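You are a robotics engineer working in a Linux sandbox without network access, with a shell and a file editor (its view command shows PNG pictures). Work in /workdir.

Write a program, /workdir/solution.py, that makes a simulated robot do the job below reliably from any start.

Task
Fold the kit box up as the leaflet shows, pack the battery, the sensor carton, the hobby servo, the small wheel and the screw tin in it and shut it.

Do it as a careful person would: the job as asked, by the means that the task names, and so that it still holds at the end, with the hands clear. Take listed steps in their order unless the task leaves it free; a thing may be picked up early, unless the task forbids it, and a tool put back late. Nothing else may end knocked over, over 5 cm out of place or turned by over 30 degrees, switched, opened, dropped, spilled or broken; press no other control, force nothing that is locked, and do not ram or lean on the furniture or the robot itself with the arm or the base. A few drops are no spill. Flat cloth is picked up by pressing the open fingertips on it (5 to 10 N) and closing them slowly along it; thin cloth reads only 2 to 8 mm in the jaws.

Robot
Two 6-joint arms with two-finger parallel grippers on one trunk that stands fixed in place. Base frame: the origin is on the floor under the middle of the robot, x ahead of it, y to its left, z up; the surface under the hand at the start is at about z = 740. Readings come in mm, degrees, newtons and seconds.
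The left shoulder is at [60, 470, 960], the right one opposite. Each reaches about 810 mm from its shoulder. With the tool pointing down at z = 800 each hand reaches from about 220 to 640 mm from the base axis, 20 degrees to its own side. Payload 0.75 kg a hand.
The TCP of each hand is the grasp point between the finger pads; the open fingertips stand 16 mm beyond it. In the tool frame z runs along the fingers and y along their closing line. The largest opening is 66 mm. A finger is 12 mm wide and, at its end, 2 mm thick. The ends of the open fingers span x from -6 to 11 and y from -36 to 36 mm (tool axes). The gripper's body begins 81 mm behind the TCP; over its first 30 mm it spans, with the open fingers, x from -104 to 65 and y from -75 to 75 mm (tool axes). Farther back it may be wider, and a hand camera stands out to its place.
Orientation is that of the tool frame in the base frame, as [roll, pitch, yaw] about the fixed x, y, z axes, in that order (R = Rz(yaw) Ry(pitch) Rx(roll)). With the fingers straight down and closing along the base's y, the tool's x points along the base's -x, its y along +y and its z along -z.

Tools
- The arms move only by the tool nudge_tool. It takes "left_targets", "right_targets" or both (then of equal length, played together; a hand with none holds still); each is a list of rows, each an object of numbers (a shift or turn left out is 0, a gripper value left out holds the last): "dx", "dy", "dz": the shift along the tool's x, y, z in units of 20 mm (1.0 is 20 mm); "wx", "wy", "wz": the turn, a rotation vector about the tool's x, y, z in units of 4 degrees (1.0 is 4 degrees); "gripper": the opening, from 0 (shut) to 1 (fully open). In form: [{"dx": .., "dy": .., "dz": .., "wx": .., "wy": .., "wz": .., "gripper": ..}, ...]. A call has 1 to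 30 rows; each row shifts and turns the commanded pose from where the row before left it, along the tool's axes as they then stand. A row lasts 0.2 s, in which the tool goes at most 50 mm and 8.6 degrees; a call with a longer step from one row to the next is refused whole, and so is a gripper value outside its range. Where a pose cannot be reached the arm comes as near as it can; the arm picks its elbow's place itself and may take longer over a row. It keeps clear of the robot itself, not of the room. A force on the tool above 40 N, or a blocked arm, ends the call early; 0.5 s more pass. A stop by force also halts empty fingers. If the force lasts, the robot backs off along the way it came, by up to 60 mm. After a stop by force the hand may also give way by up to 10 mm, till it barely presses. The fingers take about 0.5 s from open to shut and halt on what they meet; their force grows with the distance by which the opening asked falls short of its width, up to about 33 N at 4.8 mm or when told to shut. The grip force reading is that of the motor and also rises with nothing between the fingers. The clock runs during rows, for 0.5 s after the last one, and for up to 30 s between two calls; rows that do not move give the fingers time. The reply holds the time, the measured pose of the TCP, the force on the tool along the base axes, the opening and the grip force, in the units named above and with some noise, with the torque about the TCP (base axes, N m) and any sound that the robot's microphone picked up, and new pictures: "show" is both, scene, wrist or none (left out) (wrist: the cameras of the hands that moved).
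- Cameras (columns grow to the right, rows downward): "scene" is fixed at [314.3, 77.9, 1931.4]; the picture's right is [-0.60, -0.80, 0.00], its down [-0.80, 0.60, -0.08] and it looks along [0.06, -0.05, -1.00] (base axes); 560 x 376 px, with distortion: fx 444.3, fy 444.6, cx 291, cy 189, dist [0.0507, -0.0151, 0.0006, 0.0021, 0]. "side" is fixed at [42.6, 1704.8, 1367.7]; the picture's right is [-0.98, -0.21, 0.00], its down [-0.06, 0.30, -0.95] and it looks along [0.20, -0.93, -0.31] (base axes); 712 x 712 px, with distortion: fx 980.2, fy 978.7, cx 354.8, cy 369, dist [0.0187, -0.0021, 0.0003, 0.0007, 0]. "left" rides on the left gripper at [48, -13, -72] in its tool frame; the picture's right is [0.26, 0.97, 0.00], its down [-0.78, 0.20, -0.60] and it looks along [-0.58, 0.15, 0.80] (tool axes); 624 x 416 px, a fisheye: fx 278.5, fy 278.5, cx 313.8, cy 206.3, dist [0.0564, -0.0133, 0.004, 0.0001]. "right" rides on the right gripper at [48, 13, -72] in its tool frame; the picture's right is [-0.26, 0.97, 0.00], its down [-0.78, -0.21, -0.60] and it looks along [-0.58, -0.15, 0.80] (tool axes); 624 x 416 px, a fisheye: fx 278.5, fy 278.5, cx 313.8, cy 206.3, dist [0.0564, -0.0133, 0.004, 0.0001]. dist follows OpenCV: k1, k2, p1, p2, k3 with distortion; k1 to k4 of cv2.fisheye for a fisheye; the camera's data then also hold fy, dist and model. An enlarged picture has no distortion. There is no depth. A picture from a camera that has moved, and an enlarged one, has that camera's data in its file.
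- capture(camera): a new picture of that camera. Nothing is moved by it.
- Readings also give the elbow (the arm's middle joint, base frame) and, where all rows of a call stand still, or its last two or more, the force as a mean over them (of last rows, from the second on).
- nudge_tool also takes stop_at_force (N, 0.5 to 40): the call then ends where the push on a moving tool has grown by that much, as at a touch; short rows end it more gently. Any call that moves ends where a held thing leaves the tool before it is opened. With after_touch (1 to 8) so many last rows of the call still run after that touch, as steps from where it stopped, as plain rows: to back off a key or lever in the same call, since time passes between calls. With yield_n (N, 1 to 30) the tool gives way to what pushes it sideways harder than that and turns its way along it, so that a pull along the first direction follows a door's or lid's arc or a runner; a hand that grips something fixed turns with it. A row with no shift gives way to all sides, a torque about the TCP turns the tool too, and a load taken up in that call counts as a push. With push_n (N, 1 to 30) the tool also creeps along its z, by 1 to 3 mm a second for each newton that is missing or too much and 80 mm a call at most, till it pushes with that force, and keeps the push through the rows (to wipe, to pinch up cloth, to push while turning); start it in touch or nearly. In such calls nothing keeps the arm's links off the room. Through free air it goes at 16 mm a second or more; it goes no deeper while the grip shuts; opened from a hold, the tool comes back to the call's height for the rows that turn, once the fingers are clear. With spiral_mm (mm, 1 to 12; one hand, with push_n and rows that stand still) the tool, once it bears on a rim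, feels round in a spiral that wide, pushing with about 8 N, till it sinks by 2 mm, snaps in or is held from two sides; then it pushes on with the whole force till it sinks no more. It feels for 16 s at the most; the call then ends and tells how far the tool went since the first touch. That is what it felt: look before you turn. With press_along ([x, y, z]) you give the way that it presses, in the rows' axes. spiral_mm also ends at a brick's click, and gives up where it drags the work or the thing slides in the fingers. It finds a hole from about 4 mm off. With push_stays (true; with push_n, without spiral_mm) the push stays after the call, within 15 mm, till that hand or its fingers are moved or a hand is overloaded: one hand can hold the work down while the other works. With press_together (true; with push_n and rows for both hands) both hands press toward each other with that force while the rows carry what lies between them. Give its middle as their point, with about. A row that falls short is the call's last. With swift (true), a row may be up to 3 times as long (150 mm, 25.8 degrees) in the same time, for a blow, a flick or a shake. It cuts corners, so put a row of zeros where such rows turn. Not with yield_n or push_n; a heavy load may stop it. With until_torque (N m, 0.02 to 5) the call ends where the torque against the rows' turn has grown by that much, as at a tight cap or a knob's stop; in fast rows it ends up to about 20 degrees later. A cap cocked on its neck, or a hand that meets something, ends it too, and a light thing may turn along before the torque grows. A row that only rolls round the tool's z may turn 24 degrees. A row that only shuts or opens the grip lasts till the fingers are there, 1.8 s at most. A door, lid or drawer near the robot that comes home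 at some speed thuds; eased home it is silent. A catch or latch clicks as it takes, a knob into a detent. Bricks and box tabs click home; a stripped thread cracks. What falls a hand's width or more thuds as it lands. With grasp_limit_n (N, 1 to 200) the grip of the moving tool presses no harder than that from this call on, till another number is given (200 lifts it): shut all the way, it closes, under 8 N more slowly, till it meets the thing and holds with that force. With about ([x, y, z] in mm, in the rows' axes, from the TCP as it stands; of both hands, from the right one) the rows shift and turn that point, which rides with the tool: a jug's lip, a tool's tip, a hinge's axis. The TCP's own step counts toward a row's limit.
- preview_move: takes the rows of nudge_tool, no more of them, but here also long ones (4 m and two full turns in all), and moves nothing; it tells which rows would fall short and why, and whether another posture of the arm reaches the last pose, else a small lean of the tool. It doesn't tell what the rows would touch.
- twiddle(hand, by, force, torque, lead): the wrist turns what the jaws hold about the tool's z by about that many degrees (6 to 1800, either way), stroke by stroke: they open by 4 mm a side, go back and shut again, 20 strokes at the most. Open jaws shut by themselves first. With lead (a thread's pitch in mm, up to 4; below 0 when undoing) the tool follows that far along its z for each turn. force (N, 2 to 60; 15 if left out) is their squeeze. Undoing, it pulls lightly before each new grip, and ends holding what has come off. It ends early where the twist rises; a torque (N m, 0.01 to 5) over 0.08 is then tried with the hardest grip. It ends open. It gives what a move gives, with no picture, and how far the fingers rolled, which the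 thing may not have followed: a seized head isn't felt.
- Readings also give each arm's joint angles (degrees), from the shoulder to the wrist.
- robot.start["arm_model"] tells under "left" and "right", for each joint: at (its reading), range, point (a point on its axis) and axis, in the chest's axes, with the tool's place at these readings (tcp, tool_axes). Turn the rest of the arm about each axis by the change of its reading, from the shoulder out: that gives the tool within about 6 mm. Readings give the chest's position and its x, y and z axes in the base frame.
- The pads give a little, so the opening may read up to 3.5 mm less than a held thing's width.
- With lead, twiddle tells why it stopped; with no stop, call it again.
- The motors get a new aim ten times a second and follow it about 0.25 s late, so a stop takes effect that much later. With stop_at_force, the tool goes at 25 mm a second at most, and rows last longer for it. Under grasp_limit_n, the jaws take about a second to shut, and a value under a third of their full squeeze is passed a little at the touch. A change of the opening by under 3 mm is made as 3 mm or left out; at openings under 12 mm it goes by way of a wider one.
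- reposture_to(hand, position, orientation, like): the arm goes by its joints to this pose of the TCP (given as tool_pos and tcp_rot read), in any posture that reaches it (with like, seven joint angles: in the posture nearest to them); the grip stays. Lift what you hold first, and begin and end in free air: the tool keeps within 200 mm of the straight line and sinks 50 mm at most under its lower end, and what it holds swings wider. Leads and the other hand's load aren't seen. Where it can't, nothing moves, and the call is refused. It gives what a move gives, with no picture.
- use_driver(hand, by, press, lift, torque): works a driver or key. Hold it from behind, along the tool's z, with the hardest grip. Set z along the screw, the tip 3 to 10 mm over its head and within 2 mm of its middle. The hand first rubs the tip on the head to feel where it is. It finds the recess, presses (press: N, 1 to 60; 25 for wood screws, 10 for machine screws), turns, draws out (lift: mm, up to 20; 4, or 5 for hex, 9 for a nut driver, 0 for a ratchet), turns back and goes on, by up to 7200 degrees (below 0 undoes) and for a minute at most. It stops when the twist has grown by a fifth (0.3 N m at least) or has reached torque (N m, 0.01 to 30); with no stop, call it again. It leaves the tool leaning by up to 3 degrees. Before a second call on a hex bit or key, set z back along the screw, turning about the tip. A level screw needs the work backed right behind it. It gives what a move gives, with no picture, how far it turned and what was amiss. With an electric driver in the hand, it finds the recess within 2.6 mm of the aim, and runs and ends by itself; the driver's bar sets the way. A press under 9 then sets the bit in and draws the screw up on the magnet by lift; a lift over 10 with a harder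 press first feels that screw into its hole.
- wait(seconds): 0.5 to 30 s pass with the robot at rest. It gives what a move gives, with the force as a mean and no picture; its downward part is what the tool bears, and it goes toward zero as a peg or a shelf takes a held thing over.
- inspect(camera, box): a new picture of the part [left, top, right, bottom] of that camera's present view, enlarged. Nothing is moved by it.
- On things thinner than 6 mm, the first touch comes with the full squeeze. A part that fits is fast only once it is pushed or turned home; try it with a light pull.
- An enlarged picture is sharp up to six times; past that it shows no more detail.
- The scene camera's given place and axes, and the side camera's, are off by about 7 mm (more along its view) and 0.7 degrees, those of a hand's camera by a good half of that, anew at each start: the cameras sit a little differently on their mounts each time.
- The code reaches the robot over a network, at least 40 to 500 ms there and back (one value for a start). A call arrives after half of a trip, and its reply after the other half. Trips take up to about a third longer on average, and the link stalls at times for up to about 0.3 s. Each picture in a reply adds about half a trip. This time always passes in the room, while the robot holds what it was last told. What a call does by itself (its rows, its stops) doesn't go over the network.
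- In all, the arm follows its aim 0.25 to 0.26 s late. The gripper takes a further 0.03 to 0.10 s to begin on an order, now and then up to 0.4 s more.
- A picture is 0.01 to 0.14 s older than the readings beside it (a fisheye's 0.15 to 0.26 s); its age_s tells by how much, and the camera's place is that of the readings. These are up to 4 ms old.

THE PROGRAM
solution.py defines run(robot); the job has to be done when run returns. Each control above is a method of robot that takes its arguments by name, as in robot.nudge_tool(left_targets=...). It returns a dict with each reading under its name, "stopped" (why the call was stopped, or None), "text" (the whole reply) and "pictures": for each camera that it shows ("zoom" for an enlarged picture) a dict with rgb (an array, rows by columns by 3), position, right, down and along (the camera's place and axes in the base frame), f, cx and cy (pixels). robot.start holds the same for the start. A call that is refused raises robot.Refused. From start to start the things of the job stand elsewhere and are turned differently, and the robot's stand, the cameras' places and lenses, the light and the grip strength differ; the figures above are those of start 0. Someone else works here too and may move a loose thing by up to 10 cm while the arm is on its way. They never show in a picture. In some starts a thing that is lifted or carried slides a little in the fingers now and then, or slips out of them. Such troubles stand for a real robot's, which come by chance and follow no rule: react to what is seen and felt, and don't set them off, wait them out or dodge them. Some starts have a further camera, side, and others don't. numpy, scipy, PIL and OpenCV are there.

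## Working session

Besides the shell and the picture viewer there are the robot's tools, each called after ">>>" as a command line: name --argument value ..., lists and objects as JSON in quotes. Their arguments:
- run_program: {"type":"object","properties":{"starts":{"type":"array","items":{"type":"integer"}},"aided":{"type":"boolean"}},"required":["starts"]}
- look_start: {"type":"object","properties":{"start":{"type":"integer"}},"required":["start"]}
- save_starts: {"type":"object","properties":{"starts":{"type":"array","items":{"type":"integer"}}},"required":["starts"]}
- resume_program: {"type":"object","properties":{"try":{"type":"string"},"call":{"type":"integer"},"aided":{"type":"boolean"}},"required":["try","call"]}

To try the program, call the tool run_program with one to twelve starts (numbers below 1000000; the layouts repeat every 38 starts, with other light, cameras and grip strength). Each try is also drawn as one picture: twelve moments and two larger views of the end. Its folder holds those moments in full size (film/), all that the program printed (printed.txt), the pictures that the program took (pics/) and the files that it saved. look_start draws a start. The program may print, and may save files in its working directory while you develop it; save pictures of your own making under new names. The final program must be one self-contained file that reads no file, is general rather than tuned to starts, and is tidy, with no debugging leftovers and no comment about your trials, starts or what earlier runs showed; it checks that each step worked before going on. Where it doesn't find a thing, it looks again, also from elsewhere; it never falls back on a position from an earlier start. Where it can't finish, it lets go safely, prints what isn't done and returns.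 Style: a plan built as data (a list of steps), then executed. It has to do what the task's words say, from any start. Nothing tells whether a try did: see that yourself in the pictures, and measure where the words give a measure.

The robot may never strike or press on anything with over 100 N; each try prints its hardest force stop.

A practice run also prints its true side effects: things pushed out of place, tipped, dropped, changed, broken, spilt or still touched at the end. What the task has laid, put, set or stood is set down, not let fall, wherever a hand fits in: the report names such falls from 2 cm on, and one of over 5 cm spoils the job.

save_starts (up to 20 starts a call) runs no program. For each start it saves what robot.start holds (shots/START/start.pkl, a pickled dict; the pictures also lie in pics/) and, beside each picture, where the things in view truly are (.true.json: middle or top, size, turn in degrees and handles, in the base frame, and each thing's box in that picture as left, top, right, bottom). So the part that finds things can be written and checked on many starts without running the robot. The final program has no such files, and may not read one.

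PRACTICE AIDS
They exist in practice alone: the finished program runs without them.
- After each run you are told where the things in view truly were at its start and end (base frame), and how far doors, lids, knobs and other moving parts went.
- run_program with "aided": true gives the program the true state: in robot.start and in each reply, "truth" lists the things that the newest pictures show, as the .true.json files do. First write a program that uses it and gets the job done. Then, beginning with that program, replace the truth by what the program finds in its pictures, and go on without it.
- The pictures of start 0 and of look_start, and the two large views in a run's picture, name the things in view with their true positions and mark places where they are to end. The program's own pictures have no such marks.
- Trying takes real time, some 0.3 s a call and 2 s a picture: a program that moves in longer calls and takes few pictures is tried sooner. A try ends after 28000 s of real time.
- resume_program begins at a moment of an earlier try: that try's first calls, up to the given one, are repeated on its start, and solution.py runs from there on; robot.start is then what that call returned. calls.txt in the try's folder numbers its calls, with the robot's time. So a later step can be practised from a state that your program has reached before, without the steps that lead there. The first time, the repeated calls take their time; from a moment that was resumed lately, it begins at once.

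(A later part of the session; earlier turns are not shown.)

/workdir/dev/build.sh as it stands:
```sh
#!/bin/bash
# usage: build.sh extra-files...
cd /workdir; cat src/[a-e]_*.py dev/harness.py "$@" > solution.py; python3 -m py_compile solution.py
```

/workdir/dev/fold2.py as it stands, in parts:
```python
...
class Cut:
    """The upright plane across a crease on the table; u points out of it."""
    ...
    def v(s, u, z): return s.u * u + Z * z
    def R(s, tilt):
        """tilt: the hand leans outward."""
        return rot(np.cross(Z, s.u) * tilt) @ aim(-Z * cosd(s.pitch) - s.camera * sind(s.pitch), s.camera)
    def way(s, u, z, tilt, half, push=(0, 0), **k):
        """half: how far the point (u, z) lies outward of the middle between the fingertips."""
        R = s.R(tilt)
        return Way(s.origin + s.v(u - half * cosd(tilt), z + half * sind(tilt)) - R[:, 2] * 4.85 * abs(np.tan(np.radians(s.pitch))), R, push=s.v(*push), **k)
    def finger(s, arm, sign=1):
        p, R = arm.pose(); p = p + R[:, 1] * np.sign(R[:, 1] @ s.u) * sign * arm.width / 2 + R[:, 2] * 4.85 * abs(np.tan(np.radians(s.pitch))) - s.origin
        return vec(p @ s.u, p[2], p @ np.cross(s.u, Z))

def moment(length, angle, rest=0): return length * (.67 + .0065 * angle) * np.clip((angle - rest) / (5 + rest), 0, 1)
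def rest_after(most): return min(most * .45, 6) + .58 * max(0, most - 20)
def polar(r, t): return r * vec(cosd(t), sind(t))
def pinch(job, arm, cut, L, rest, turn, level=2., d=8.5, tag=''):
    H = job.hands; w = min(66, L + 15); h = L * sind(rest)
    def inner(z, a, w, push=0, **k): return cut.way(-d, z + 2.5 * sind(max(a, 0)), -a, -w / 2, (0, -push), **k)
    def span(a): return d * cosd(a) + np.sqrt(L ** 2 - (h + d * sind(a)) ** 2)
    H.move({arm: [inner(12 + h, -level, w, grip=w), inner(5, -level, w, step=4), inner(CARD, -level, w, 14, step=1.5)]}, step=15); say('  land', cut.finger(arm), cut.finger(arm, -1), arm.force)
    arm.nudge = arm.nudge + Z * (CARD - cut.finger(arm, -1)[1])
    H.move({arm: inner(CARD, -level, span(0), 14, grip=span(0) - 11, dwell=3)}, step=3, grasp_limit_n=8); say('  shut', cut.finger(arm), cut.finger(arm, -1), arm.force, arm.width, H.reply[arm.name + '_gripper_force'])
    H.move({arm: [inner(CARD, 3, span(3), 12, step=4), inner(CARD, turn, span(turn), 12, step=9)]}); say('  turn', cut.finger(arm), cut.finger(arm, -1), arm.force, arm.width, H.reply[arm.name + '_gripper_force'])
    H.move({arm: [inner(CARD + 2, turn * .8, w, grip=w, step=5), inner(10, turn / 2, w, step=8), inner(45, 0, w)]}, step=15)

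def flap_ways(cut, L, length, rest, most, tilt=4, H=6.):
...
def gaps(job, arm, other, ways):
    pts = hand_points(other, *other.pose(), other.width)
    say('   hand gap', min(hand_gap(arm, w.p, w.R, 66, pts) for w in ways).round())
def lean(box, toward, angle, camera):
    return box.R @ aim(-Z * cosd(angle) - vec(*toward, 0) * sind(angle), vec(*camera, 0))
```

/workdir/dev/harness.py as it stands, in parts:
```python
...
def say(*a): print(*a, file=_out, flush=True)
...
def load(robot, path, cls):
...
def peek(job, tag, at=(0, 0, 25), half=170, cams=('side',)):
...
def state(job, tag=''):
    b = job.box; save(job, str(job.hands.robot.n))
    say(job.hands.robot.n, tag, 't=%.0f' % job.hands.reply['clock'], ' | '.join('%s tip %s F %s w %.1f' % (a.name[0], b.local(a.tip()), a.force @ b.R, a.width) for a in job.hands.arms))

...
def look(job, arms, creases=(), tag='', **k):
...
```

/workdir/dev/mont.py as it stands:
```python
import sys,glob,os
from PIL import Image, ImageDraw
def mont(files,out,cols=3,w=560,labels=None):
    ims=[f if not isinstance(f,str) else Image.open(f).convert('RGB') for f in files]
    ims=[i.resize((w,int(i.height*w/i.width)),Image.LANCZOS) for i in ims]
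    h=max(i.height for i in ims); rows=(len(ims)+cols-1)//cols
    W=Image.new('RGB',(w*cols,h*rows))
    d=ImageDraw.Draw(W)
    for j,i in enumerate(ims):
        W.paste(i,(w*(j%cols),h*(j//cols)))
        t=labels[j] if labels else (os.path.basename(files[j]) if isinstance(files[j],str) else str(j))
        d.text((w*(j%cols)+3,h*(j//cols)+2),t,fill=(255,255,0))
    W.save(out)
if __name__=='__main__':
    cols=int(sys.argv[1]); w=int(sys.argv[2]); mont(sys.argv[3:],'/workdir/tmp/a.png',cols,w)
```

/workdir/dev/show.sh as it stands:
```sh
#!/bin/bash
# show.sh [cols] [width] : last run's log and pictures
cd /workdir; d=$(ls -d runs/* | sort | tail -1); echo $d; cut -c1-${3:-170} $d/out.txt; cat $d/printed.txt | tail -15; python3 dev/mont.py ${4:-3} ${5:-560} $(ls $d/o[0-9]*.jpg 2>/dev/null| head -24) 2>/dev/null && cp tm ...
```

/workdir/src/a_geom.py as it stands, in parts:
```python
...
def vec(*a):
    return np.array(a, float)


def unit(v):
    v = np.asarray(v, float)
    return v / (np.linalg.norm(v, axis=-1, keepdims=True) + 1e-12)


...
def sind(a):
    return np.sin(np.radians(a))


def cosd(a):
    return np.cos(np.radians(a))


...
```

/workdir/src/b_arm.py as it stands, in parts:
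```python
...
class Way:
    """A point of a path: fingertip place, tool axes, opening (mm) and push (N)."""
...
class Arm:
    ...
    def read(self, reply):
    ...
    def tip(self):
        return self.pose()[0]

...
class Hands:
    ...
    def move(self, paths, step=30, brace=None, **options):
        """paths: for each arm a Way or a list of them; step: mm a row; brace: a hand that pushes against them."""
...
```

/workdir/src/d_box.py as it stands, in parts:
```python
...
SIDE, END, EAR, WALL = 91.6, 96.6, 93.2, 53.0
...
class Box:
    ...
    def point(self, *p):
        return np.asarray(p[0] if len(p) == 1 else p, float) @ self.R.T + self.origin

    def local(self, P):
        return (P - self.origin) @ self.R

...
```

>>> resume_program --try "008_start0" --call 8 --aided true

```text
start 0: the program ran to its end; ended at 85 s after 31 calls; force stops 0; side effects: kit box is still touched; picture: runs/023_start0/film.png
truly, at the start (base frame, mm): kit box middle [410.0, 48.0, 741.0], turned 179.0 degrees; battery middle [540.0, 304.0, 749.0], turned 128.0 degrees; kit box inside top [410.0, 46.0, 743.0], turned 179.0 degrees; sensor carton middle [483.0, 406.0, 750.0], turned -41.0 degrees; hobby servo middle [301.0, 436.0, 750.0], turned 20.0 degrees; small wheel middle [341.0, -412.0, 750.0], turned 125.0 degrees; screw tin middle [435.0, -381.0, 750.0], turned 57.0 degrees; kit box right back ear middle [289.0, -72.0, 741.0], turned to 0.0 degrees (shut 90.0, open 0.0); kit box back wall middle [407.0, -76.0, 741.0], turned to -0.0 degrees (shut 90.0, open 0.0); kit box right lid wing middle [296.0, -194.0, 741.0], turned to 0.0 degrees (shut 90.0, open 0.0); kit box lid middle [404.0, -194.0, 741.0], turned to 0.0 degrees (shut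 90.0, open 0.0); kit box right side middle [292.0, 51.0, 741.0], turned to 0.0 degrees (shut 90.0, open 0.0); kit box wall top middle [414.0, 201.0, 741.0], turned to -0.0 degrees (shut 90.0, open 0.0); kit box front wall middle [413.0, 171.0, 741.0], turned to -0.0 degrees (shut 90.0, open 0.0); kit box inner wall middle [415.0, 230.0, 741.0], turned to -0.0 degrees (shut 90.0, open 0.0); kit box right front ear middle [295.0, 173.0, 741.0], turned to -0.0 degrees (shut 90.0, open 0.0)
truly, at the end (base frame, mm): kit box middle [409.0, 50.0, 741.0], turned 179.0 degrees; battery middle [540.0, 304.0, 749.0], turned 128.0 degrees; kit box inside top [409.0, 48.0, 743.0], turned 179.0 degrees; sensor carton middle [483.0, 406.0, 750.0], turned -41.0 degrees; hobby servo middle [301.0, 436.0, 750.0], turned 20.0 degrees; small wheel middle [341.0, -412.0, 750.0], turned 125.0 degrees; screw tin middle [435.0, -381.0, 750.0], turned 57.0 degrees; kit box back wall middle [408.0, -74.0, 742.0], turned to 0.3 degrees (shut 90.0, open 0.0); kit box right back ear middle [305.0, -72.0, 766.0], turned to -0.4 degrees (shut 90.0, open 0.0); kit box right side middle [307.0, 51.0, 766.0], turned to 66.9 degrees (shut 90.0, open 0.0); kit box front wall middle [410.0, 173.0, 742.0], turned to 0.1 degrees (shut 90.0, open 0.0); kit box wall top middle [410.0, 203.0, 742.0], turned to -0.0 degrees (shut 90.0, open 0.0); kit box inner wall middle [411.0, 232.0, 742.0], turned to -0.0 degrees (shut 90.0, open 0.0); kit box right front ear middle [308.0, 173.0, 766.0], turned to -0.4 degrees (shut 90.0, open 0.0); kit box left back ear middle [526.0, -74.0, 742.0], turned to 0.2 degrees (shut 90.0, open 0.0); kit box left side middle [527.0, 48.0, 742.0], turned to 0.7 degrees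 (shut 90.0, open 0.0)
truly, parts that move: kit box right back ear turns from 90 (shut) to 0 (open) degrees: 0 at the start, -0.4 to 0.1 on the way, -0.4 at the end; kit box back wall turns from 90 (shut) to 0 (open) degrees: -0 at the start, -0 to 0.3 on the way, 0.3 at the end; kit box right lid wing turns from 90 (shut) to 0 (open) degrees: 0 at the start, 0 to 0 on the way, 0 at the end; kit box lid turns from 90 (shut) to 0 (open) degrees: 0 at the start, -0.3 to 0 on the way, -0.2 at the end; kit box right side turns from 90 (shut) to 0 (open) degrees: 0 at the start, 0 to 134.2 on the way, 66.9 at the end; kit box wall top turns from 90 (shut) to 0 (open) degrees: -0 at the start, -0 to -0 on the way, -0 at the end; kit box front wall turns from 90 (shut) to 0 (open) degrees: -0 at the start, -0 to 0.1 on the way, 0.1 at the end; kit box inner wall turns from 90 (shut) to 0 (open) degrees: -0 at the start, -0 to -0 on the way, -0 at the end
```

```bash
cd /workdir; dev/show.sh 2 500 200
```

```text
runs/023_start0
10 held t=28 l tip [ 59.6 -88.8 111.7] F [ 2.9 -2.3  0.6] w 65.9 | r tip [-28.3  67.2   3.3] F [ 2.3  4.1 28.2] w 0.0
11 look pre [409.1  42.  177.9] moved [-0.8 -0.6 -0.1]  all 218/227 0.1s |  box [410.0, 48.0, 741.0] 179.0
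  land [57.9  1.2  1.4] [-7.9  3.5  1.1] [ 1.2  1.1 18.9]
  shut [51.2  0.7  1.7] [-7.4  2.7  1.4] [-2.5  3.4 16.1] 58.6 5.0
  turn [43.9 26.9  2.5] [-4.3  3.2  1.8] [-2.2  3.   9.7] 53.7 5.0
16 look p1 [408.5  42.  177.6] moved [-0.6  0.  -0.3] Rside=10(36/37) all 207/216 0.1s | Rside=10 box [410.0, 48.0, 741.0] 179.0
   hand gap 26.0
17 most t=46 l tip [ 34.7 -60.9  26.4] F [ 3.9 -2.8  6.7] w 65.9 | r tip [-30.6  66.1   3.1] F [-2.9 -0.  26.4] w 0.0
[-24.1  23.2   0.5] [ 3.9 -0.8  3.9]
20 look rel [411.4  42.8 177.4] moved [ 2.9  0.7 -0.2] Rside=67(8/13) all 181/195 0.2s | Rside=67 box [412.0, 48.0, 741.0] 178.0
21 rel side Rside=67 box [412.0, 48.0, 741.0] 178.0
23 held t=54 l tip [   3.9 -107.4  120. ] F [ 0.8 -0.6 -0.3] w 65.6 | r tip [31.5 67.   3.6] F [ 2.3  4.2 31.8] w 0.0
24 look pre [412.5  41.4 177.6] moved [ 1.2 -1.3  0.2] Rside=76(1/1) all 163/165 0.1s | Rside=67 box [411.0, 48.0, 741.0] 178.0
  land [55.5 -2.  -0.3] [-10.4   0.8   0.3] [-0.9  1.2 12.1]
  shut [51.2  0.7 -0.6] [-10.1   3.    0.2] [ 6.2 -4.3  7. ] 61.3 4.9
  turn [34.6 25.1  0.6] [-9.7  4.3  0.7] [ 1.8 -1.9  7.3] 48.9 0.0
29 look p1 [411.8  42.  177.6] moved [-0.7  0.5 -0.1] Lside=1(37/39) all 159/164 0.1s | Rside=67 box [411.0, 48.0, 741.0] 178.0
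  land [56.2 -0.  -0.5] [-9.6  2.7 -0. ] [-1.2  1.5 14.9]
  shut [51.5  1.1 -0.9] [-8.4  3.  -0.5] [ 6.9 -4.9  5.7] 59.9 5.6
  turn [36.1 25.5 -0.7] [-8.   4.4 -0.6] [ 3.  -2.   5.4] 48.9 0.0
34 look p1 [411.8  43.  177.7] moved [-0.   1.1  0.1] Lside=2(37/39) all 159/165 0.1s | Rside=67 box [411.0, 48.0, 741.0] 178.0
   hand gap 28.0
35 most t=80 l tip [-20.4 -59.7  20.2] F [-3.4  1.8 -1.2] w 65.9 | r tip [33.1 65.9  3.6] F [ 0.6 -0.5 27.1] w 0.0
[-38.5  15.5   1.4] [10.4  0.5 10.5]
38 look rel [406.3  46.  179.9] moved [-5.5  3.   2.2] Lside=64(13/41) all 96/181 0.2s | Lside=1 Rside=67 box [409.0, 50.0, 741.0] 179.0
39 rel side Lside=1 Rside=67 box [409.0, 50.0, 741.0] 179.0
39 end t=84 l tip [  -9.8 -106.7  119.8] F [-3.5  2.9  0.1] w 65.9 | r tip [30.  67.5  3.6] F [ 2.   0.9 29.4] w 0.0
```

```bash
cd /workdir; cat >> dev/fold2.py <<'E'
def pry(job, arm, brace, cut, L, length, to=15, tilt=4, side=7.):
    H = job.hands; V = length * .72 / L
    def at(u, z, push=(0, 0), **k): return cut.way(u, z, tilt, 33, push, **k)
    H.move({arm: [at(L + 5, 15, grip=66), at(L + 5, 4, step=6), at(L + 5, 0, (0, -7), step=2)]}, step=15); say('  land', cut.finger(arm), arm.force)
    arm.nudge = arm.nudge - Z * cut.finger(arm)[1]
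    H.move({arm: at(L, 0, (-side, -2.5), step=1.5, dwell=1)}, brace=brace); say('  in', cut.finger(arm), arm.force)
    H.move({arm: [at(L, 1, (-side, V / 3), step=.3), at(L - .2, 5, (-side, V), step=2), at(L * cosd(to), L * sind(to), (-side, V * .7), step=3)]}, brace=brace); say('  up', cut.finger(arm), arm.force)
    H.move({arm: [at(L + 5, L * sind(to) - 3, step=4), at(L + 5, 45)]}, step=20, brace=brace)
E
cat > dev/e16.py <<'E'
def run(robot):
    job = load(robot, '023_start0/ck_23.pkl', Job)
    H, box = job.hands, job.box; F, K = H.arms; P = box.point; s = -1
    name = ('side', s)
    def cut(): return Cut(box, (s * SIDE, -60), (s, 0), (0, -1), 15 if s > 0 else 20)
    H.move({F: cut().way(50, 70, 0, 33, dwell=1)}, show='wrist'); look(job, [F], [], 'pre')
    for _ in range(2):
        pry(job, F, K, cut(), 51.7, 186); box.fold[name] = 4; look(job, [F], [name], 'p1')
        if box.fold[name] > 4: break
    ways, back = flap_ways(cut(), 51.7, 186, box.fold[name], 140); gaps(job, F, K, ways + back)
    H.move({F: ways}, brace=K); state(job, 'most'); say(cut().finger(F), F.goal[0] - F.tip())
    H.move({F: back}, brace=K); box.fold[name] = 68
    H.move({F: Way(P(0, -110, 120), cut().R(0), dwell=1)}, show='wrist'); look(job, [F, K], [name], 'rel'); peek(job, 'rel')
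    state(job, 'end')
E
dev/build.sh dev/job0.py dev/fold2.py dev/e16.py
```

```text
(no output)
```

>>> resume_program --try "023_start0" --call 23 --aided true

```text
start 0: the program ran to its end; ended at 83 s after 16 calls; force stops 0; side effects: kit box is still touched; picture: runs/024_start0/film.png
truly, at the start (base frame, mm): kit box middle [410.0, 48.0, 741.0], turned 179.0 degrees; battery middle [540.0, 304.0, 749.0], turned 128.0 degrees; kit box inside top [410.0, 46.0, 743.0], turned 179.0 degrees; sensor carton middle [483.0, 406.0, 750.0], turned -41.0 degrees; hobby servo middle [301.0, 436.0, 750.0], turned 20.0 degrees; small wheel middle [341.0, -412.0, 750.0], turned 125.0 degrees; screw tin middle [435.0, -381.0, 750.0], turned 57.0 degrees; kit box right back ear middle [289.0, -72.0, 741.0], turned to 0.0 degrees (shut 90.0, open 0.0); kit box back wall middle [407.0, -76.0, 741.0], turned to -0.0 degrees (shut 90.0, open 0.0); kit box right lid wing middle [296.0, -194.0, 741.0], turned to 0.0 degrees (shut 90.0, open 0.0); kit box lid middle [404.0, -194.0, 741.0], turned to 0.0 degrees (shut 90.0, open 0.0); kit box right side middle [292.0, 51.0, 741.0], turned to 0.0 degrees (shut 90.0, open 0.0); kit box wall top middle [414.0, 201.0, 741.0], turned to -0.0 degrees (shut 90.0, open 0.0); kit box front wall middle [413.0, 171.0, 741.0], turned to -0.0 degrees (shut 90.0, open 0.0); kit box inner wall middle [415.0, 230.0, 741.0], turned to -0.0 degrees (shut 90.0, open 0.0); kit box right front ear middle [295.0, 173.0, 741.0], turned to -0.0 degrees (shut 90.0, open 0.0)
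truly, at the end (base frame, mm): kit box middle [407.0, 51.0, 741.0], turned -179.0 degrees; battery middle [540.0, 304.0, 749.0], turned 128.0 degrees; kit box inside top [407.0, 49.0, 743.0], turned -179.0 degrees; sensor carton middle [483.0, 406.0, 750.0], turned -41.0 degrees; hobby servo middle [301.0, 436.0, 750.0], turned 20.0 degrees; small wheel middle [341.0, -412.0, 750.0], turned 125.0 degrees; screw tin middle [435.0, -381.0, 750.0], turned 57.0 degrees; kit box back wall middle [408.0, -72.0, 742.0], turned to 0.3 degrees (shut 90.0, open 0.0); kit box right back ear middle [306.0, -73.0, 766.0], turned to -0.4 degrees (shut 90.0, open 0.0); kit box right side middle [305.0, 50.0, 766.0], turned to 66.9 degrees (shut 90.0, open 0.0); kit box front wall middle [405.0, 174.0, 742.0], turned to 0.0 degrees (shut 90.0, open 0.0); kit box wall top middle [405.0, 204.0, 742.0], turned to -0.0 degrees (shut 90.0, open 0.0); kit box inner wall middle [405.0, 234.0, 742.0], turned to -0.0 degrees (shut 90.0, open 0.0); kit box right front ear middle [303.0, 172.0, 766.0], turned to -0.4 degrees (shut 90.0, open 0.0); kit box left back ear middle [526.0, -70.0, 742.0], turned to 0.1 degrees (shut 90.0, open 0.0); kit box left side middle [525.0, 52.0, 742.0], turned to 0.0 degrees (shut 90.0, open 0.0)
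truly, parts that move: kit box right back ear turns from 90 (shut) to 0 (open) degrees: 0 at the start, -0.4 to 0.1 on the way, -0.4 at the end; kit box back wall turns from 90 (shut) to 0 (open) degrees: -0 at the start, -0 to 0.3 on the way, 0.3 at the end; kit box right lid wing turns from 90 (shut) to 0 (open) degrees: 0 at the start, 0 to 0 on the way, 0 at the end; kit box lid turns from 90 (shut) to 0 (open) degrees: 0 at the start, -0.3 to 0 on the way, -0.3 at the end; kit box right side turns from 90 (shut) to 0 (open) degrees: 0 at the start, 0 to 134.2 on the way, 66.9 at the end; kit box wall top turns from 90 (shut) to 0 (open) degrees: -0 at the start, -0 to -0 on the way, -0 at the end; kit box front wall turns from 90 (shut) to 0 (open) degrees: -0 at the start, -0 to -0 on the way, 0 at the end; kit box inner wall turns from 90 (shut) to 0 (open) degrees: -0 at the start, -0 to -0 on the way, -0 at the end
```

```bash
cd /workdir; dev/show.sh 2 500 200
```

```text
runs/024_start0
24 look pre [412.1  41.4 177.6] moved [ 0.7 -1.3  0.2]  all 164/166 0.1s | Rside=67 box [411.0, 48.0, 741.0] 178.0
  land [56.1 -2.   0.9] [0.3 0.2 6.1]
  in [51.4  0.3 -0.1] [12.2 -3.4 -0.3]
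  up [48.9  9.1 -2.3] [13.1 -2.4 -4.9]
29 look p1 [410.5  43.4 178.1] moved [-1.6  2.   0.5] Lside=1(38/39) all 162/169 0.1s | Rside=67 box [410.0, 49.0, 741.0] 179.0
  land [55.2  0.   1. ] [-0.8  1.5  9. ]
  in [51.2  0.3 -0.3] [11.9 -2.2 -1.2]
  up [49.   9.9 -2.1] [11.6 -1.4 -5.4]
34 look p1 [409.2  44.4 178.9] moved [-1.3  0.9  0.8] Lside=1(37/39) all 162/168 0.1s | Rside=67 box [409.0, 50.0, 741.0] 179.0
   hand gap 26.0
35 most t=78 l tip [-20.3 -60.5  21.3] F [-2.8  1.9 -1.1] w 65.6 | r tip [32.3 65.7  3.8] F [ 1.1 -0.6 25.3] w 0.0
[-38.8  16.5   0.4] [10.5 -0.1  9.4]
38 look rel [406.4  47.  180.1] moved [-2.8  2.6  1.1] Lside=76(16/39) all 116/177 0.2s | Rside=67 box [407.0, 51.0, 741.0] -179.0
39 rel side Rside=67 box [407.0, 51.0, 741.0] -179.0
39 end t=83 l tip [  -3.9 -106.6  120.5] F [-3.1  1.  -1.6] w 65.6 | r tip [30.8 67.5  3.8] F [ 0.1  1.  28.4] w 0.0
```

```bash
cd /workdir; python3 - <<'E'
s=open('/workdir/dev/fold2.py').read()
s=s.replace("say('  up', cut.finger(arm), arm.force)\n","say('  up', cut.finger(arm), arm.force)\n    peek(job, 'up', job.box.local(cut.origin + cut.v(L - 20, 10)), 70)\n")
open('/workdir/dev/fold2.py','w').write(s)
E
cat > dev/e16.py <<'E'
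def run(robot):
    job = load(robot, '023_start0/ck_23.pkl', Job)
    H, box = job.hands, job.box; F, K = H.arms; P = box.point; s = -1
    name = ('side', s)
    def cut(): return Cut(box, (s * SIDE, -60), (s, 0), (0, -1), 15 if s > 0 else 20)
    H.move({F: cut().way(50, 70, 0, 33, dwell=1)}, show='wrist'); look(job, [F], [], 'pre')
    for to in (15, 22, 30):
        pry(job, F, K, cut(), 51.7, 186, to); box.fold[name] = 4; look(job, [F], [name], 'p1')
    state(job, 'end')
E
dev/build.sh dev/job0.py dev/fold2.py dev/e16.py
```

```text
(no output)
```

>>> resume_program --try "023_start0" --call 23 --aided true

```text
start 0: the program ran to its end; ended at 85 s after 19 calls; force stops 0; side effects: kit box is still touched; picture: runs/025_start0/film.png
truly, at the start (base frame, mm): kit box middle [410.0, 48.0, 741.0], turned 179.0 degrees; battery middle [540.0, 304.0, 749.0], turned 128.0 degrees; kit box inside top [410.0, 46.0, 743.0], turned 179.0 degrees; sensor carton middle [483.0, 406.0, 750.0], turned -41.0 degrees; hobby servo middle [301.0, 436.0, 750.0], turned 20.0 degrees; small wheel middle [341.0, -412.0, 750.0], turned 125.0 degrees; screw tin middle [435.0, -381.0, 750.0], turned 57.0 degrees; kit box right back ear middle [289.0, -72.0, 741.0], turned to 0.0 degrees (shut 90.0, open 0.0); kit box back wall middle [407.0, -76.0, 741.0], turned to -0.0 degrees (shut 90.0, open 0.0); kit box right lid wing middle [296.0, -194.0, 741.0], turned to 0.0 degrees (shut 90.0, open 0.0); kit box lid middle [404.0, -194.0, 741.0], turned to 0.0 degrees (shut 90.0, open 0.0); kit box right side middle [292.0, 51.0, 741.0], turned to 0.0 degrees (shut 90.0, open 0.0); kit box wall top middle [414.0, 201.0, 741.0], turned to -0.0 degrees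 (shut 90.0, open 0.0); kit box front wall middle [413.0, 171.0, 741.0], turned to -0.0 degrees (shut 90.0, open 0.0); kit box inner wall middle [415.0, 230.0, 741.0], turned to -0.0 degrees (shut 90.0, open 0.0); kit box right front ear middle [295.0, 173.0, 741.0], turned to -0.0 degrees (shut 90.0, open 0.0)
truly, at the end (base frame, mm): kit box middle [406.0, 52.0, 741.0], turned -179.0 degrees; battery middle [540.0, 304.0, 749.0], turned 128.0 degrees; kit box inside top [406.0, 51.0, 743.0], turned -179.0 degrees; sensor carton middle [483.0, 406.0, 750.0], turned -41.0 degrees; hobby servo middle [301.0, 436.0, 750.0], turned 20.0 degrees; small wheel middle [341.0, -412.0, 750.0], turned 125.0 degrees; screw tin middle [435.0, -381.0, 750.0], turned 57.0 degrees; kit box back wall middle [408.0, -71.0, 742.0], turned to 0.3 degrees (shut 90.0, open 0.0); kit box left side middle [524.0, 55.0, 742.0], turned to 0.0 degrees (shut 90.0, open 0.0); kit box right back ear middle [306.0, -72.0, 766.0], turned to -0.4 degrees (shut 90.0, open 0.0); kit box left front ear middle [521.0, 177.0, 742.0], turned to -0.0 degrees (shut 90.0, open 0.0); kit box right side middle [304.0, 50.0, 766.0], turned to 66.9 degrees (shut 90.0, open 0.0); kit box front wall middle [403.0, 176.0, 742.0], turned to 0.1 degrees (shut 90.0, open 0.0); kit box left back ear middle [526.0, -68.0, 742.0], turned to 0.1 degrees (shut 90.0, open 0.0); kit box wall top middle [402.0, 205.0, 742.0], turned to -0.0 degrees (shut 90.0, open 0.0); kit box lid middle [411.0, -189.0, 742.0], turned to -0.3 degrees (shut 90.0, open 0.0)
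truly, parts that move: kit box right back ear turns from 90 (shut) to 0 (open) degrees: 0 at the start, -0.4 to 0 on the way, -0.4 at the end; kit box back wall turns from 90 (shut) to 0 (open) degrees: -0 at the start, -0 to 0.3 on the way, 0.3 at the end; kit box right lid wing turns from 90 (shut) to 0 (open) degrees: 0 at the start, 0 to 0 on the way, 0 at the end; kit box lid turns from 90 (shut) to 0 (open) degrees: 0 at the start, -0.3 to 0 on the way, -0.3 at the end; kit box right side turns from 90 (shut) to 0 (open) degrees: 0 at the start, 0 to 67 on the way, 66.9 at the end; kit box wall top turns from 90 (shut) to 0 (open) degrees: -0 at the start, -0 to -0 on the way, -0 at the end; kit box front wall turns from 90 (shut) to 0 (open) degrees: -0 at the start, -0 to 0.1 on the way, 0.1 at the end; kit box inner wall turns from 90 (shut) to 0 (open) degrees: -0 at the start, -0 to -0 on the way, -0 at the end
```

```bash
cd /workdir; dev/show.sh 3 500 200
```

```text
runs/025_start0
24 look pre [412.1  41.5 177.6] moved [ 0.7 -1.2  0.2]  all 163/164 0.1s | Rside=67 box [411.0, 48.0, 741.0] 178.0
  land [55.9 -2.   0.7] [-4.   2.8  6.5]
  in [51.7  0.2 -0. ] [11.4 -3.1 -0.3]
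  up [48.6  9.4 -2.8] [13.5 -2.2 -4.8]
28 up side Lside=10 Rside=67 box [410.0, 49.0, 741.0] 179.0
30 look p1 [410.1  43.6 178.4] moved [-2.   2.1  0.8] Lside=1(37/39) all 161/168 0.1s | Rside=67 box [410.0, 49.0, 741.0] 179.0
  land [54.3  0.4  0.3] [-4.1  3.2 10.4]
  in [51.7 -0.2 -0.1] [11.8 -2.7 -0.3]
  up [29.6 16.5 18.7] [ 4.8 -4.  -2.8]
34 up side Rside=67 box [408.0, 50.0, 741.0] 180.0
36 look p1 [408.1  45.2 179.3] moved [-2.   1.5  1. ] Lside=1(38/39) all 163/168 0.1s | Rside=67 box [408.0, 50.0, 741.0] 180.0
  land [55.5 -0.2  0.2] [-3.2  3.3  8.4]
  in [51.9  0.1 -0.3] [10.  -2.4  0.3]
  up [26.6 22.8 17. ] [ 4.6 -2.9 -1.6]
40 up side Rside=67 box [406.0, 52.0, 741.0] -179.0
42 look p1 [406.4  47.1 180.7] moved [-1.6  1.9  1.3] Lside=1(38/39) all 165/169 0.1s | Rside=67 box [406.0, 52.0, 741.0] -179.0
42 end t=85 l tip [-117.9  -56.    48.1] F [-0.1  0.1 -1.4] w 65.6 | r tip [31.8 66.4  3.8] F [ 0.6  1.6 27.2] w 0.0
```

View /workdir/tmp/a.png

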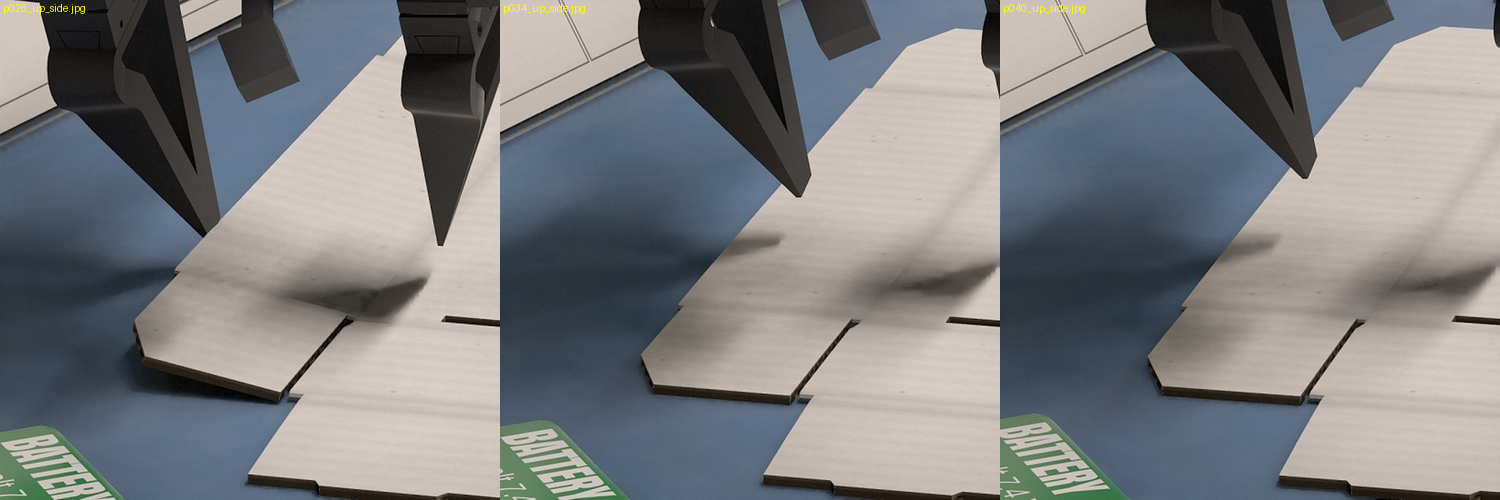

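```bash
cd /workdir
python3 - <<'E'
s=open('/workdir/dev/fold2.py').read()
s=s.replace("w, 14, step=1.5)","w, 24, step=1.)").replace("span(0), 14, grip","span(0), 26, grip").replace("span(3), 12,","span(3), 24,").replace("span(turn), 12,","span(turn), 22,").replace("grasp_limit_n=8","grasp_limit_n=14")
s=s.replace("def moment(length, angle, rest=0): return length * (.67 + .0065 * angle) * np.clip((angle - rest) / (5 + rest), 0, 1)","def moment(length, angle, rest=0): return length * max(1.05, .67 + .0065 * angle) * np.clip((angle - rest) / (10 + .7 * rest), 0, 1)")
s=s.replace("return min(most * .45, 6) + .58 * max(0, most - 20)","return .54 * max(0, most - 10)").replace("H=6.)","H=7.)")
open('/workdir/dev/fold2.py','w').write(s)
E
cat > dev/e16.py <<'E'
def run(robot):
    job = load(robot, '023_start0/ck_23.pkl', Job)
    H, box = job.hands, job.box; F, K = H.arms; P = box.point; s = -1
    name = ('side', s)
    def cut(): return Cut(box, (s * SIDE, -60), (s, 0), (0, -1), 15 if s > 0 else 20)
    H.move({F: cut().way(50, 70, 0, 33, dwell=1)}, show='wrist'); look(job, [F], [], 'pre')
    for _ in range(2):
        pinch(job, F, cut(), 51.7, max(0, box.fold[name] - 1), 32); box.fold[name] = 9; look(job, [F], [name], 'p1')
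        if box.fold[name] > 7: break
    else: return
    ways, back = flap_ways(cut(), 51.7, 186, box.fold[name], 140); gaps(job, F, K, ways + back)
    H.move({F: ways}, brace=K); state(job, 'most'); say(cut().finger(F), F.goal[0] - F.tip())
    H.move({F: back}, brace=K); box.fold[name] = 68
    H.move({F: Way(P(0, -110, 120), cut().R(0), dwell=1)}, show='wrist'); look(job, [F, K], [name], 'rel'); peek(job, 'rel')
    state(job, 'end')
E
dev/build.sh dev/job0.py dev/fold2.py dev/e16.py
```

```text
(no output)
```

>>> resume_program --try "023_start0" --call 23 --aided true

```text
start 0: the program ran to its end; ended at 76 s after 11 calls; force stops 0; side effects: kit box is still touched; picture: runs/026_start0/film.png
truly, at the start (base frame, mm): kit box middle [410.0, 48.0, 741.0], turned 179.0 degrees; battery middle [540.0, 304.0, 749.0], turned 128.0 degrees; kit box inside top [410.0, 46.0, 743.0], turned 179.0 degrees; sensor carton middle [483.0, 406.0, 750.0], turned -41.0 degrees; hobby servo middle [301.0, 436.0, 750.0], turned 20.0 degrees; small wheel middle [341.0, -412.0, 750.0], turned 125.0 degrees; screw tin middle [435.0, -381.0, 750.0], turned 57.0 degrees; kit box right back ear middle [289.0, -72.0, 741.0], turned to 0.0 degrees (shut 90.0, open 0.0); kit box back wall middle [407.0, -76.0, 741.0], turned to -0.0 degrees (shut 90.0, open 0.0); kit box right lid wing middle [296.0, -194.0, 741.0], turned to 0.0 degrees (shut 90.0, open 0.0); kit box lid middle [404.0, -194.0, 741.0], turned to 0.0 degrees (shut 90.0, open 0.0); kit box right side middle [292.0, 51.0, 741.0], turned to 0.0 degrees (shut 90.0, open 0.0); kit box wall top middle [414.0, 201.0, 741.0], turned to -0.0 degrees (shut 90.0, open 0.0); kit box front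 wall middle [413.0, 171.0, 741.0], turned to -0.0 degrees (shut 90.0, open 0.0); kit box inner wall middle [415.0, 230.0, 741.0], turned to -0.0 degrees (shut 90.0, open 0.0); kit box right front ear middle [295.0, 173.0, 741.0], turned to -0.0 degrees (shut 90.0, open 0.0)
truly, at the end (base frame, mm): kit box middle [403.0, 53.0, 741.0], turned -178.0 degrees; battery middle [540.0, 304.0, 749.0], turned 128.0 degrees; kit box inside top [403.0, 51.0, 743.0], turned -178.0 degrees; sensor carton middle [483.0, 406.0, 750.0], turned -41.0 degrees; hobby servo middle [301.0, 436.0, 750.0], turned 20.0 degrees; small wheel middle [341.0, -412.0, 750.0], turned 125.0 degrees; screw tin middle [435.0, -381.0, 750.0], turned 57.0 degrees; kit box back wall middle [408.0, -70.0, 741.0], turned to 0.2 degrees (shut 90.0, open 0.0); kit box right back ear middle [306.0, -74.0, 766.0], turned to -0.4 degrees (shut 90.0, open 0.0); kit box right side middle [301.0, 49.0, 766.0], turned to 66.9 degrees (shut 90.0, open 0.0); kit box front wall middle [397.0, 176.0, 742.0], turned to 0.0 degrees (shut 90.0, open 0.0); kit box wall top middle [396.0, 206.0, 742.0], turned to -0.0 degrees (shut 90.0, open 0.0); kit box left front ear middle [504.0, 180.0, 763.0], turned to -0.0 degrees (shut 90.0, open 0.0); kit box left back ear middle [515.0, -65.0, 763.0], turned to 0.1 degrees (shut 90.0, open 0.0); kit box left side middle [510.0, 58.0, 763.0], turned to 54.7 degrees (shut 90.0, open 0.0); kit box inner wall middle [395.0, 236.0, 742.0], turned to -0.0 degrees (shut 90.0, open 0.0)
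truly, parts that move: kit box right back ear turns from 90 (shut) to 0 (open) degrees: 0 at the start, -0.4 to 0 on the way, -0.4 at the end; kit box back wall turns from 90 (shut) to 0 (open) degrees: -0 at the start, -0 to 0.3 on the way, 0.2 at the end; kit box right lid wing turns from 90 (shut) to 0 (open) degrees: 0 at the start, 0 to 0 on the way, 0 at the end; kit box lid turns from 90 (shut) to 0 (open) degrees: 0 at the start, -0.3 to 0 on the way, -0.2 at the end; kit box right side turns from 90 (shut) to 0 (open) degrees: 0 at the start, 0 to 67 on the way, 66.9 at the end; kit box wall top turns from 90 (shut) to 0 (open) degrees: -0 at the start, -0 to -0 on the way, -0 at the end; kit box front wall turns from 90 (shut) to 0 (open) degrees: -0 at the start, -0 to 0.1 on the way, 0 at the end; kit box inner wall turns from 90 (shut) to 0 (open) degrees: -0 at the start, -0 to -0 on the way, -0 at the end
```

```bash
cd /workdir; dev/show.sh 3 500 200
```

```text
runs/026_start0
24 look pre [412.1  41.5 177.6] moved [ 0.7 -1.2  0.2]  all 163/164 0.1s | Rside=67 box [411.0, 48.0, 741.0] 178.0
  land [55.8 -2.1 -0.5] [-10.    1.    0.2] [-4.7  3.  22.6]
  shut [51.3  0.4 -0.9] [-9.1  2.7  0.1] [ 8.  -5.3 14.1] 60.5 12.0
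  turn [34.2 29.1 -2.1] [-7.   4.3 -1.3] [ 5.3 -5.2 11.2] 48.1 0.1
29 look p1 [411.3  43.5 177.8] moved [-0.8  1.9  0.2] Lside=8(38/39) all 159/164 0.1s | Lside=7 Rside=67 box [410.0, 49.0, 741.0] 179.0
   hand gap 28.0
30 most t=71 l tip [-35.7 -64.   34.7] F [-6.8  1.9  5.4] w 65.9 | r tip [34.7 64.5  3.7] F [ 1.1  0.4 28.3] w 0.0
[-23.1  31.2  -3.3] [-5.  -3.2 -4. ]
33 look rel [401.2  48.9 181.9] moved [-10.1   5.4   4.1] Lside=55(29/38) all 170/209 0.2s | Lside=55 Rside=67 box [403.0, 53.0, 741.0] -178.0
34 rel side Lside=55 Rside=67 box [403.0, 53.0, 741.0] -178.0
34 end t=75 l tip [ -17.2 -104.1  120.9] F [-3.3  2.  -0.9] w 65.9 | r tip [29.2 67.5  3.7] F [ 0.6  2.  28.8] w 0.0
```

```bash
cd /workdir; cat >> dev/fold2.py <<'E'
def girth(R, height, toward):
    """How far the shut fingers stand out from their tip in a level direction, this high above it."""
    signs = np.array([(1, 1), (1, -1), (-1, 1), (-1, -1)])
    foot = np.c_[signs * (4.9, 2.5), np.zeros(4)] @ R.T
    slope = np.c_[signs * np.c_[np.where(signs[:, 0] > 0, .21, .35), np.full(4, .42)], -np.ones(4)] @ R.T
    return ((foot + slope * ((height - foot[:, 2]) / slope[:, 2])[:, None]) @ toward).max()

def ear_ways(box, s, e, R, rest, most, r=40., tip=28.):
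    def at(a, share=1., off=0., **k):
        t = min(88, box.fold['side', s] + 14 * share * cosd(a))
        d = vec(-s * sind(t) * sind(a), e * cosd(a), cosd(t) * sind(a))
        top = vec(s * (SIDE + 50 * cosd(t)), e * EAR, 1.4 + 50 * sind(t)) + r * d
        ahead = box.R @ unit(vec(-d[1], d[0], 0) * s * e)
        p = box.point(top[0], top[1], tip) - ahead * (girth(R, top[2] - tip, ahead) + 1.4 + off)
        return Way(p, R, push=ahead * share * moment(47, a, rest) / r, **k)
    first = at(rest, 0, 9)
    ways = [Way(first.p + Z * 55, R, 0), first] + [at(a, step=9) for a in np.linspace(rest, most, int((most - rest) / 12) + 2)]
    end = rest_after(most)
    back = [at(a, (a - end) / (most - end), step=14) for a in np.linspace(most, end, 5)[1:]]
    return ways, back + [Way(at(end, 0, 6).p + Z * 55, R)]
E
cat > dev/e17.py <<'E'
def run(robot):
    job = load(robot, '026_start0/ck_34.pkl', Job)
    H, box = job.hands, job.box; F, K = H.arms; P = box.point; s = -1; box.fold['side', 1] = 67
    name = ('side', s); sides = [('side', 1), ('side', -1)]
    def cut(): return Cut(box, (s * SIDE, -60), (s, 0), (0, -1), 15 if s > 0 else 20)
    ways, back = flap_ways(cut(), 51.7, 186, box.fold[name], 140); gaps(job, F, K, ways + back)
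    H.move({F: ways}, brace=K); state(job, 'most'); say(cut().finger(F), F.goal[0] - F.tip())
    H.move({F: back}, brace=K); box.fold[name] = 68
    H.move({F: Way(P(0, -110, 120), cut().R(0), dwell=1)}, show='wrist'); look(job, [F], sides, 'rel')
    for s in (-1, 1):
        name = ('front ear', s); R = lean(box, (0, -1), 8, (0, -1))
        ways, back = ear_ways(box, s, -1, R, 0, 140); gaps(job, F, K, ways + back)
        H.move({F: ways}, step=20, brace=K); state(job, 'ear'); say(F.goal[0] - F.tip()); peek(job, 'ear', (s * 60, -90, 30), 110)
        H.move({F: back}, step=20, brace=K); box.fold[name] = 70
        H.move({F: Way(P(0, -110, 130), R, 66, dwell=1)}, show='wrist'); look(job, [F], sides + [name], 'rel')
    peek(job, 'end'); state(job, 'end')
E
dev/build.sh dev/job0.py dev/fold2.py dev/e17.py
```

```text
(no output)
```

>>> resume_program --try "026_start0" --call 34 --aided true

```text
start 0: the program ran to its end; ended at 108 s after 12 calls; force stops 0; side effects: kit box is still touched; picture: runs/027_start0/film.png
truly, at the start (base frame, mm): kit box middle [410.0, 48.0, 741.0], turned 179.0 degrees; battery middle [540.0, 304.0, 749.0], turned 128.0 degrees; kit box inside top [410.0, 46.0, 743.0], turned 179.0 degrees; sensor carton middle [483.0, 406.0, 750.0], turned -41.0 degrees; hobby servo middle [301.0, 436.0, 750.0], turned 20.0 degrees; small wheel middle [341.0, -412.0, 750.0], turned 125.0 degrees; screw tin middle [435.0, -381.0, 750.0], turned 57.0 degrees; kit box right back ear middle [289.0, -72.0, 741.0], turned to 0.0 degrees (shut 90.0, open 0.0); kit box back wall middle [407.0, -76.0, 741.0], turned to -0.0 degrees (shut 90.0, open 0.0); kit box right lid wing middle [296.0, -194.0, 741.0], turned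 to 0.0 degrees (shut 90.0, open 0.0); kit box lid middle [404.0, -194.0, 741.0], turned to 0.0 degrees (shut 90.0, open 0.0); kit box right side middle [292.0, 51.0, 741.0], turned to 0.0 degrees (shut 90.0, open 0.0); kit box wall top middle [414.0, 201.0, 741.0], turned to -0.0 degrees (shut 90.0, open 0.0); kit box front wall middle [413.0, 171.0, 741.0], turned to -0.0 degrees (shut 90.0, open 0.0); kit box inner wall middle [415.0, 230.0, 741.0], turned to -0.0 degrees (shut 90.0, open 0.0); kit box right front ear middle [295.0, 173.0, 741.0], turned to -0.0 degrees (shut 90.0, open 0.0)
truly, at the end (base frame, mm): kit box middle [402.0, 54.0, 741.0], turned -177.0 degrees; battery middle [540.0, 304.0, 749.0], turned 128.0 degrees; kit box inside top [402.0, 52.0, 743.0], turned -177.0 degrees; sensor carton middle [483.0, 406.0, 750.0], turned -41.0 degrees; hobby servo middle [301.0, 436.0, 750.0], turned 20.0 degrees; small wheel middle [341.0, -412.0, 750.0], turned 125.0 degrees; screw tin middle [435.0, -381.0, 750.0], turned 57.0 degrees; kit box back wall middle [408.0, -69.0, 742.0], turned to 0.3 degrees (shut 90.0, open 0.0); kit box right back ear middle [304.0, -74.0, 764.0], turned to -0.4 degrees (shut 90.0, open 0.0); kit box right side middle [297.0, 49.0, 764.0], turned to 59.6 degrees (shut 90.0, open 0.0); kit box left front ear middle [476.0, 160.0, 778.0], turned to 73.0 degrees (shut 90.0, open 0.0); kit box right front ear middle [316.0, 151.0, 779.0], turned to 74.1 degrees (shut 90.0, open 0.0); kit box left back ear middle [513.0, -63.0, 764.0], turned to -1.4 degrees (shut 90.0, open 0.0); kit box front wall middle [396.0, 177.0, 742.0], turned to 0.0 degrees (shut 90.0, open 0.0); kit box left side middle [506.0, 59.0, 765.0],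 turned to 61.8 degrees (shut 90.0, open 0.0); kit box wall top middle [394.0, 207.0, 742.0], turned to -0.0 degrees (shut 90.0, open 0.0)
truly, parts that move: kit box right back ear turns from 90 (shut) to 0 (open) degrees: 0 at the start, -0.4 to 0 on the way, -0.4 at the end; kit box back wall turns from 90 (shut) to 0 (open) degrees: -0 at the start, -0 to 0.3 on the way, 0.3 at the end; kit box right lid wing turns from 90 (shut) to 0 (open) degrees: 0 at the start, 0 to 0 on the way, 0 at the end; kit box lid turns from 90 (shut) to 0 (open) degrees: 0 at the start, -0.3 to 0 on the way, -0.2 at the end; kit box right side turns from 90 (shut) to 0 (open) degrees: 0 at the start, 0 to 67 on the way, 59.6 at the end; kit box wall top turns from 90 (shut) to 0 (open) degrees: -0 at the start, -0 to -0 on the way, -0 at the end; kit box front wall turns from 90 (shut) to 0 (open) degrees: -0 at the start, -0 to 0.1 on the way, 0 at the end; kit box inner wall turns from 90 (shut) to 0 (open) degrees: -0 at the start, -0 to -0 on the way, -0 at the end
```

```bash
cd /workdir; dev/show.sh 3 500 250 3 600
```

```text
runs/027_start0
   hand gap 21.0
35 most t=81 l tip [-33.4 -61.3  32.7] F [-8.3  4.9  1.5] w 65.9 | r tip [29.5 67.4  3.6] F [ 2.3  0.3 25.9] w 0.0
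[-25.4  29.1  -0.3] [-2.5 -0.7 -2. ]
37 look rel [402.5  49.6 182.3] moved [1.3 0.8 0.4] Rside=64(11/15) Lside=69(22/23) all 128/142 0.1s | Lback_ear=-1 Lfront_ear=-1 Lside=70 Rside=67 box [402.0, 54.0, 741.0] -177.0
   hand gap 49.0
38 ear t=92 l tip [-83.4 -75.5  30.5] F [ 3.9 -4.3  0.4] w 0.0 | r tip [31.3 67.7  3.6] F [-1.2  2.  27.7] w 0.0
[-2.7 -2.  -2.5]
39 ear side Lback_ear=-1 Lfront_ear=143 Lside=63 Rside=67 box [402.0, 54.0, 741.0] -177.0
41 look rel [404.6  50.6 182.4] moved [2.2 1.  0. ] Rside=64(7/12) Lside=62(28/30) Lfront_ear=70(0/0) all 127/144 0.1s | Lback_ear=-1 Lfront_ear=73 Lside=62 Rside=67 box [402.0, 54.0, 741.0] -177.0
   hand gap 5.0
42 ear t=103 l tip [ 87.2 -72.6  29.2] F [-0.  -3.2  1.3] w 0.0 | r tip [33.5 68.5  3.7] F [ 0.4  2.7 26. ] w 0.0
[ 1.6  0.4 -1.2]
43 ear side Lback_ear=-1 Lside=62 Rfront_ear=145 Rside=61 box [402.0, 54.0, 741.0] -177.0
45 look rel [404.4  50.  182.4] moved [-0.2 -0.6  0.1] Rside=59(10/15) Lside=62(29/30) Rfront_ear=70(0/0) all 142/151 0.1s | Lback_ear=-1 Lfront_ear=73 Lside=62 Rfront_ear=74 Rside=60 box [402.0, 54.0, 741.0] -177.0
46 end side Lback_ear=-1 Lfront_ear=73 Lside=62 Rfront_ear=74 Rside=60 box [402.0, 54.0, 741.0] -177.0
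46 end t=107 l tip [   0.5 -112.   131.8] F [ 2.6 -2.3  0.1] w 65.9 | r tip [33.2 67.8  3.6] F [ 0.9  1.  28.3] w 0.0
```

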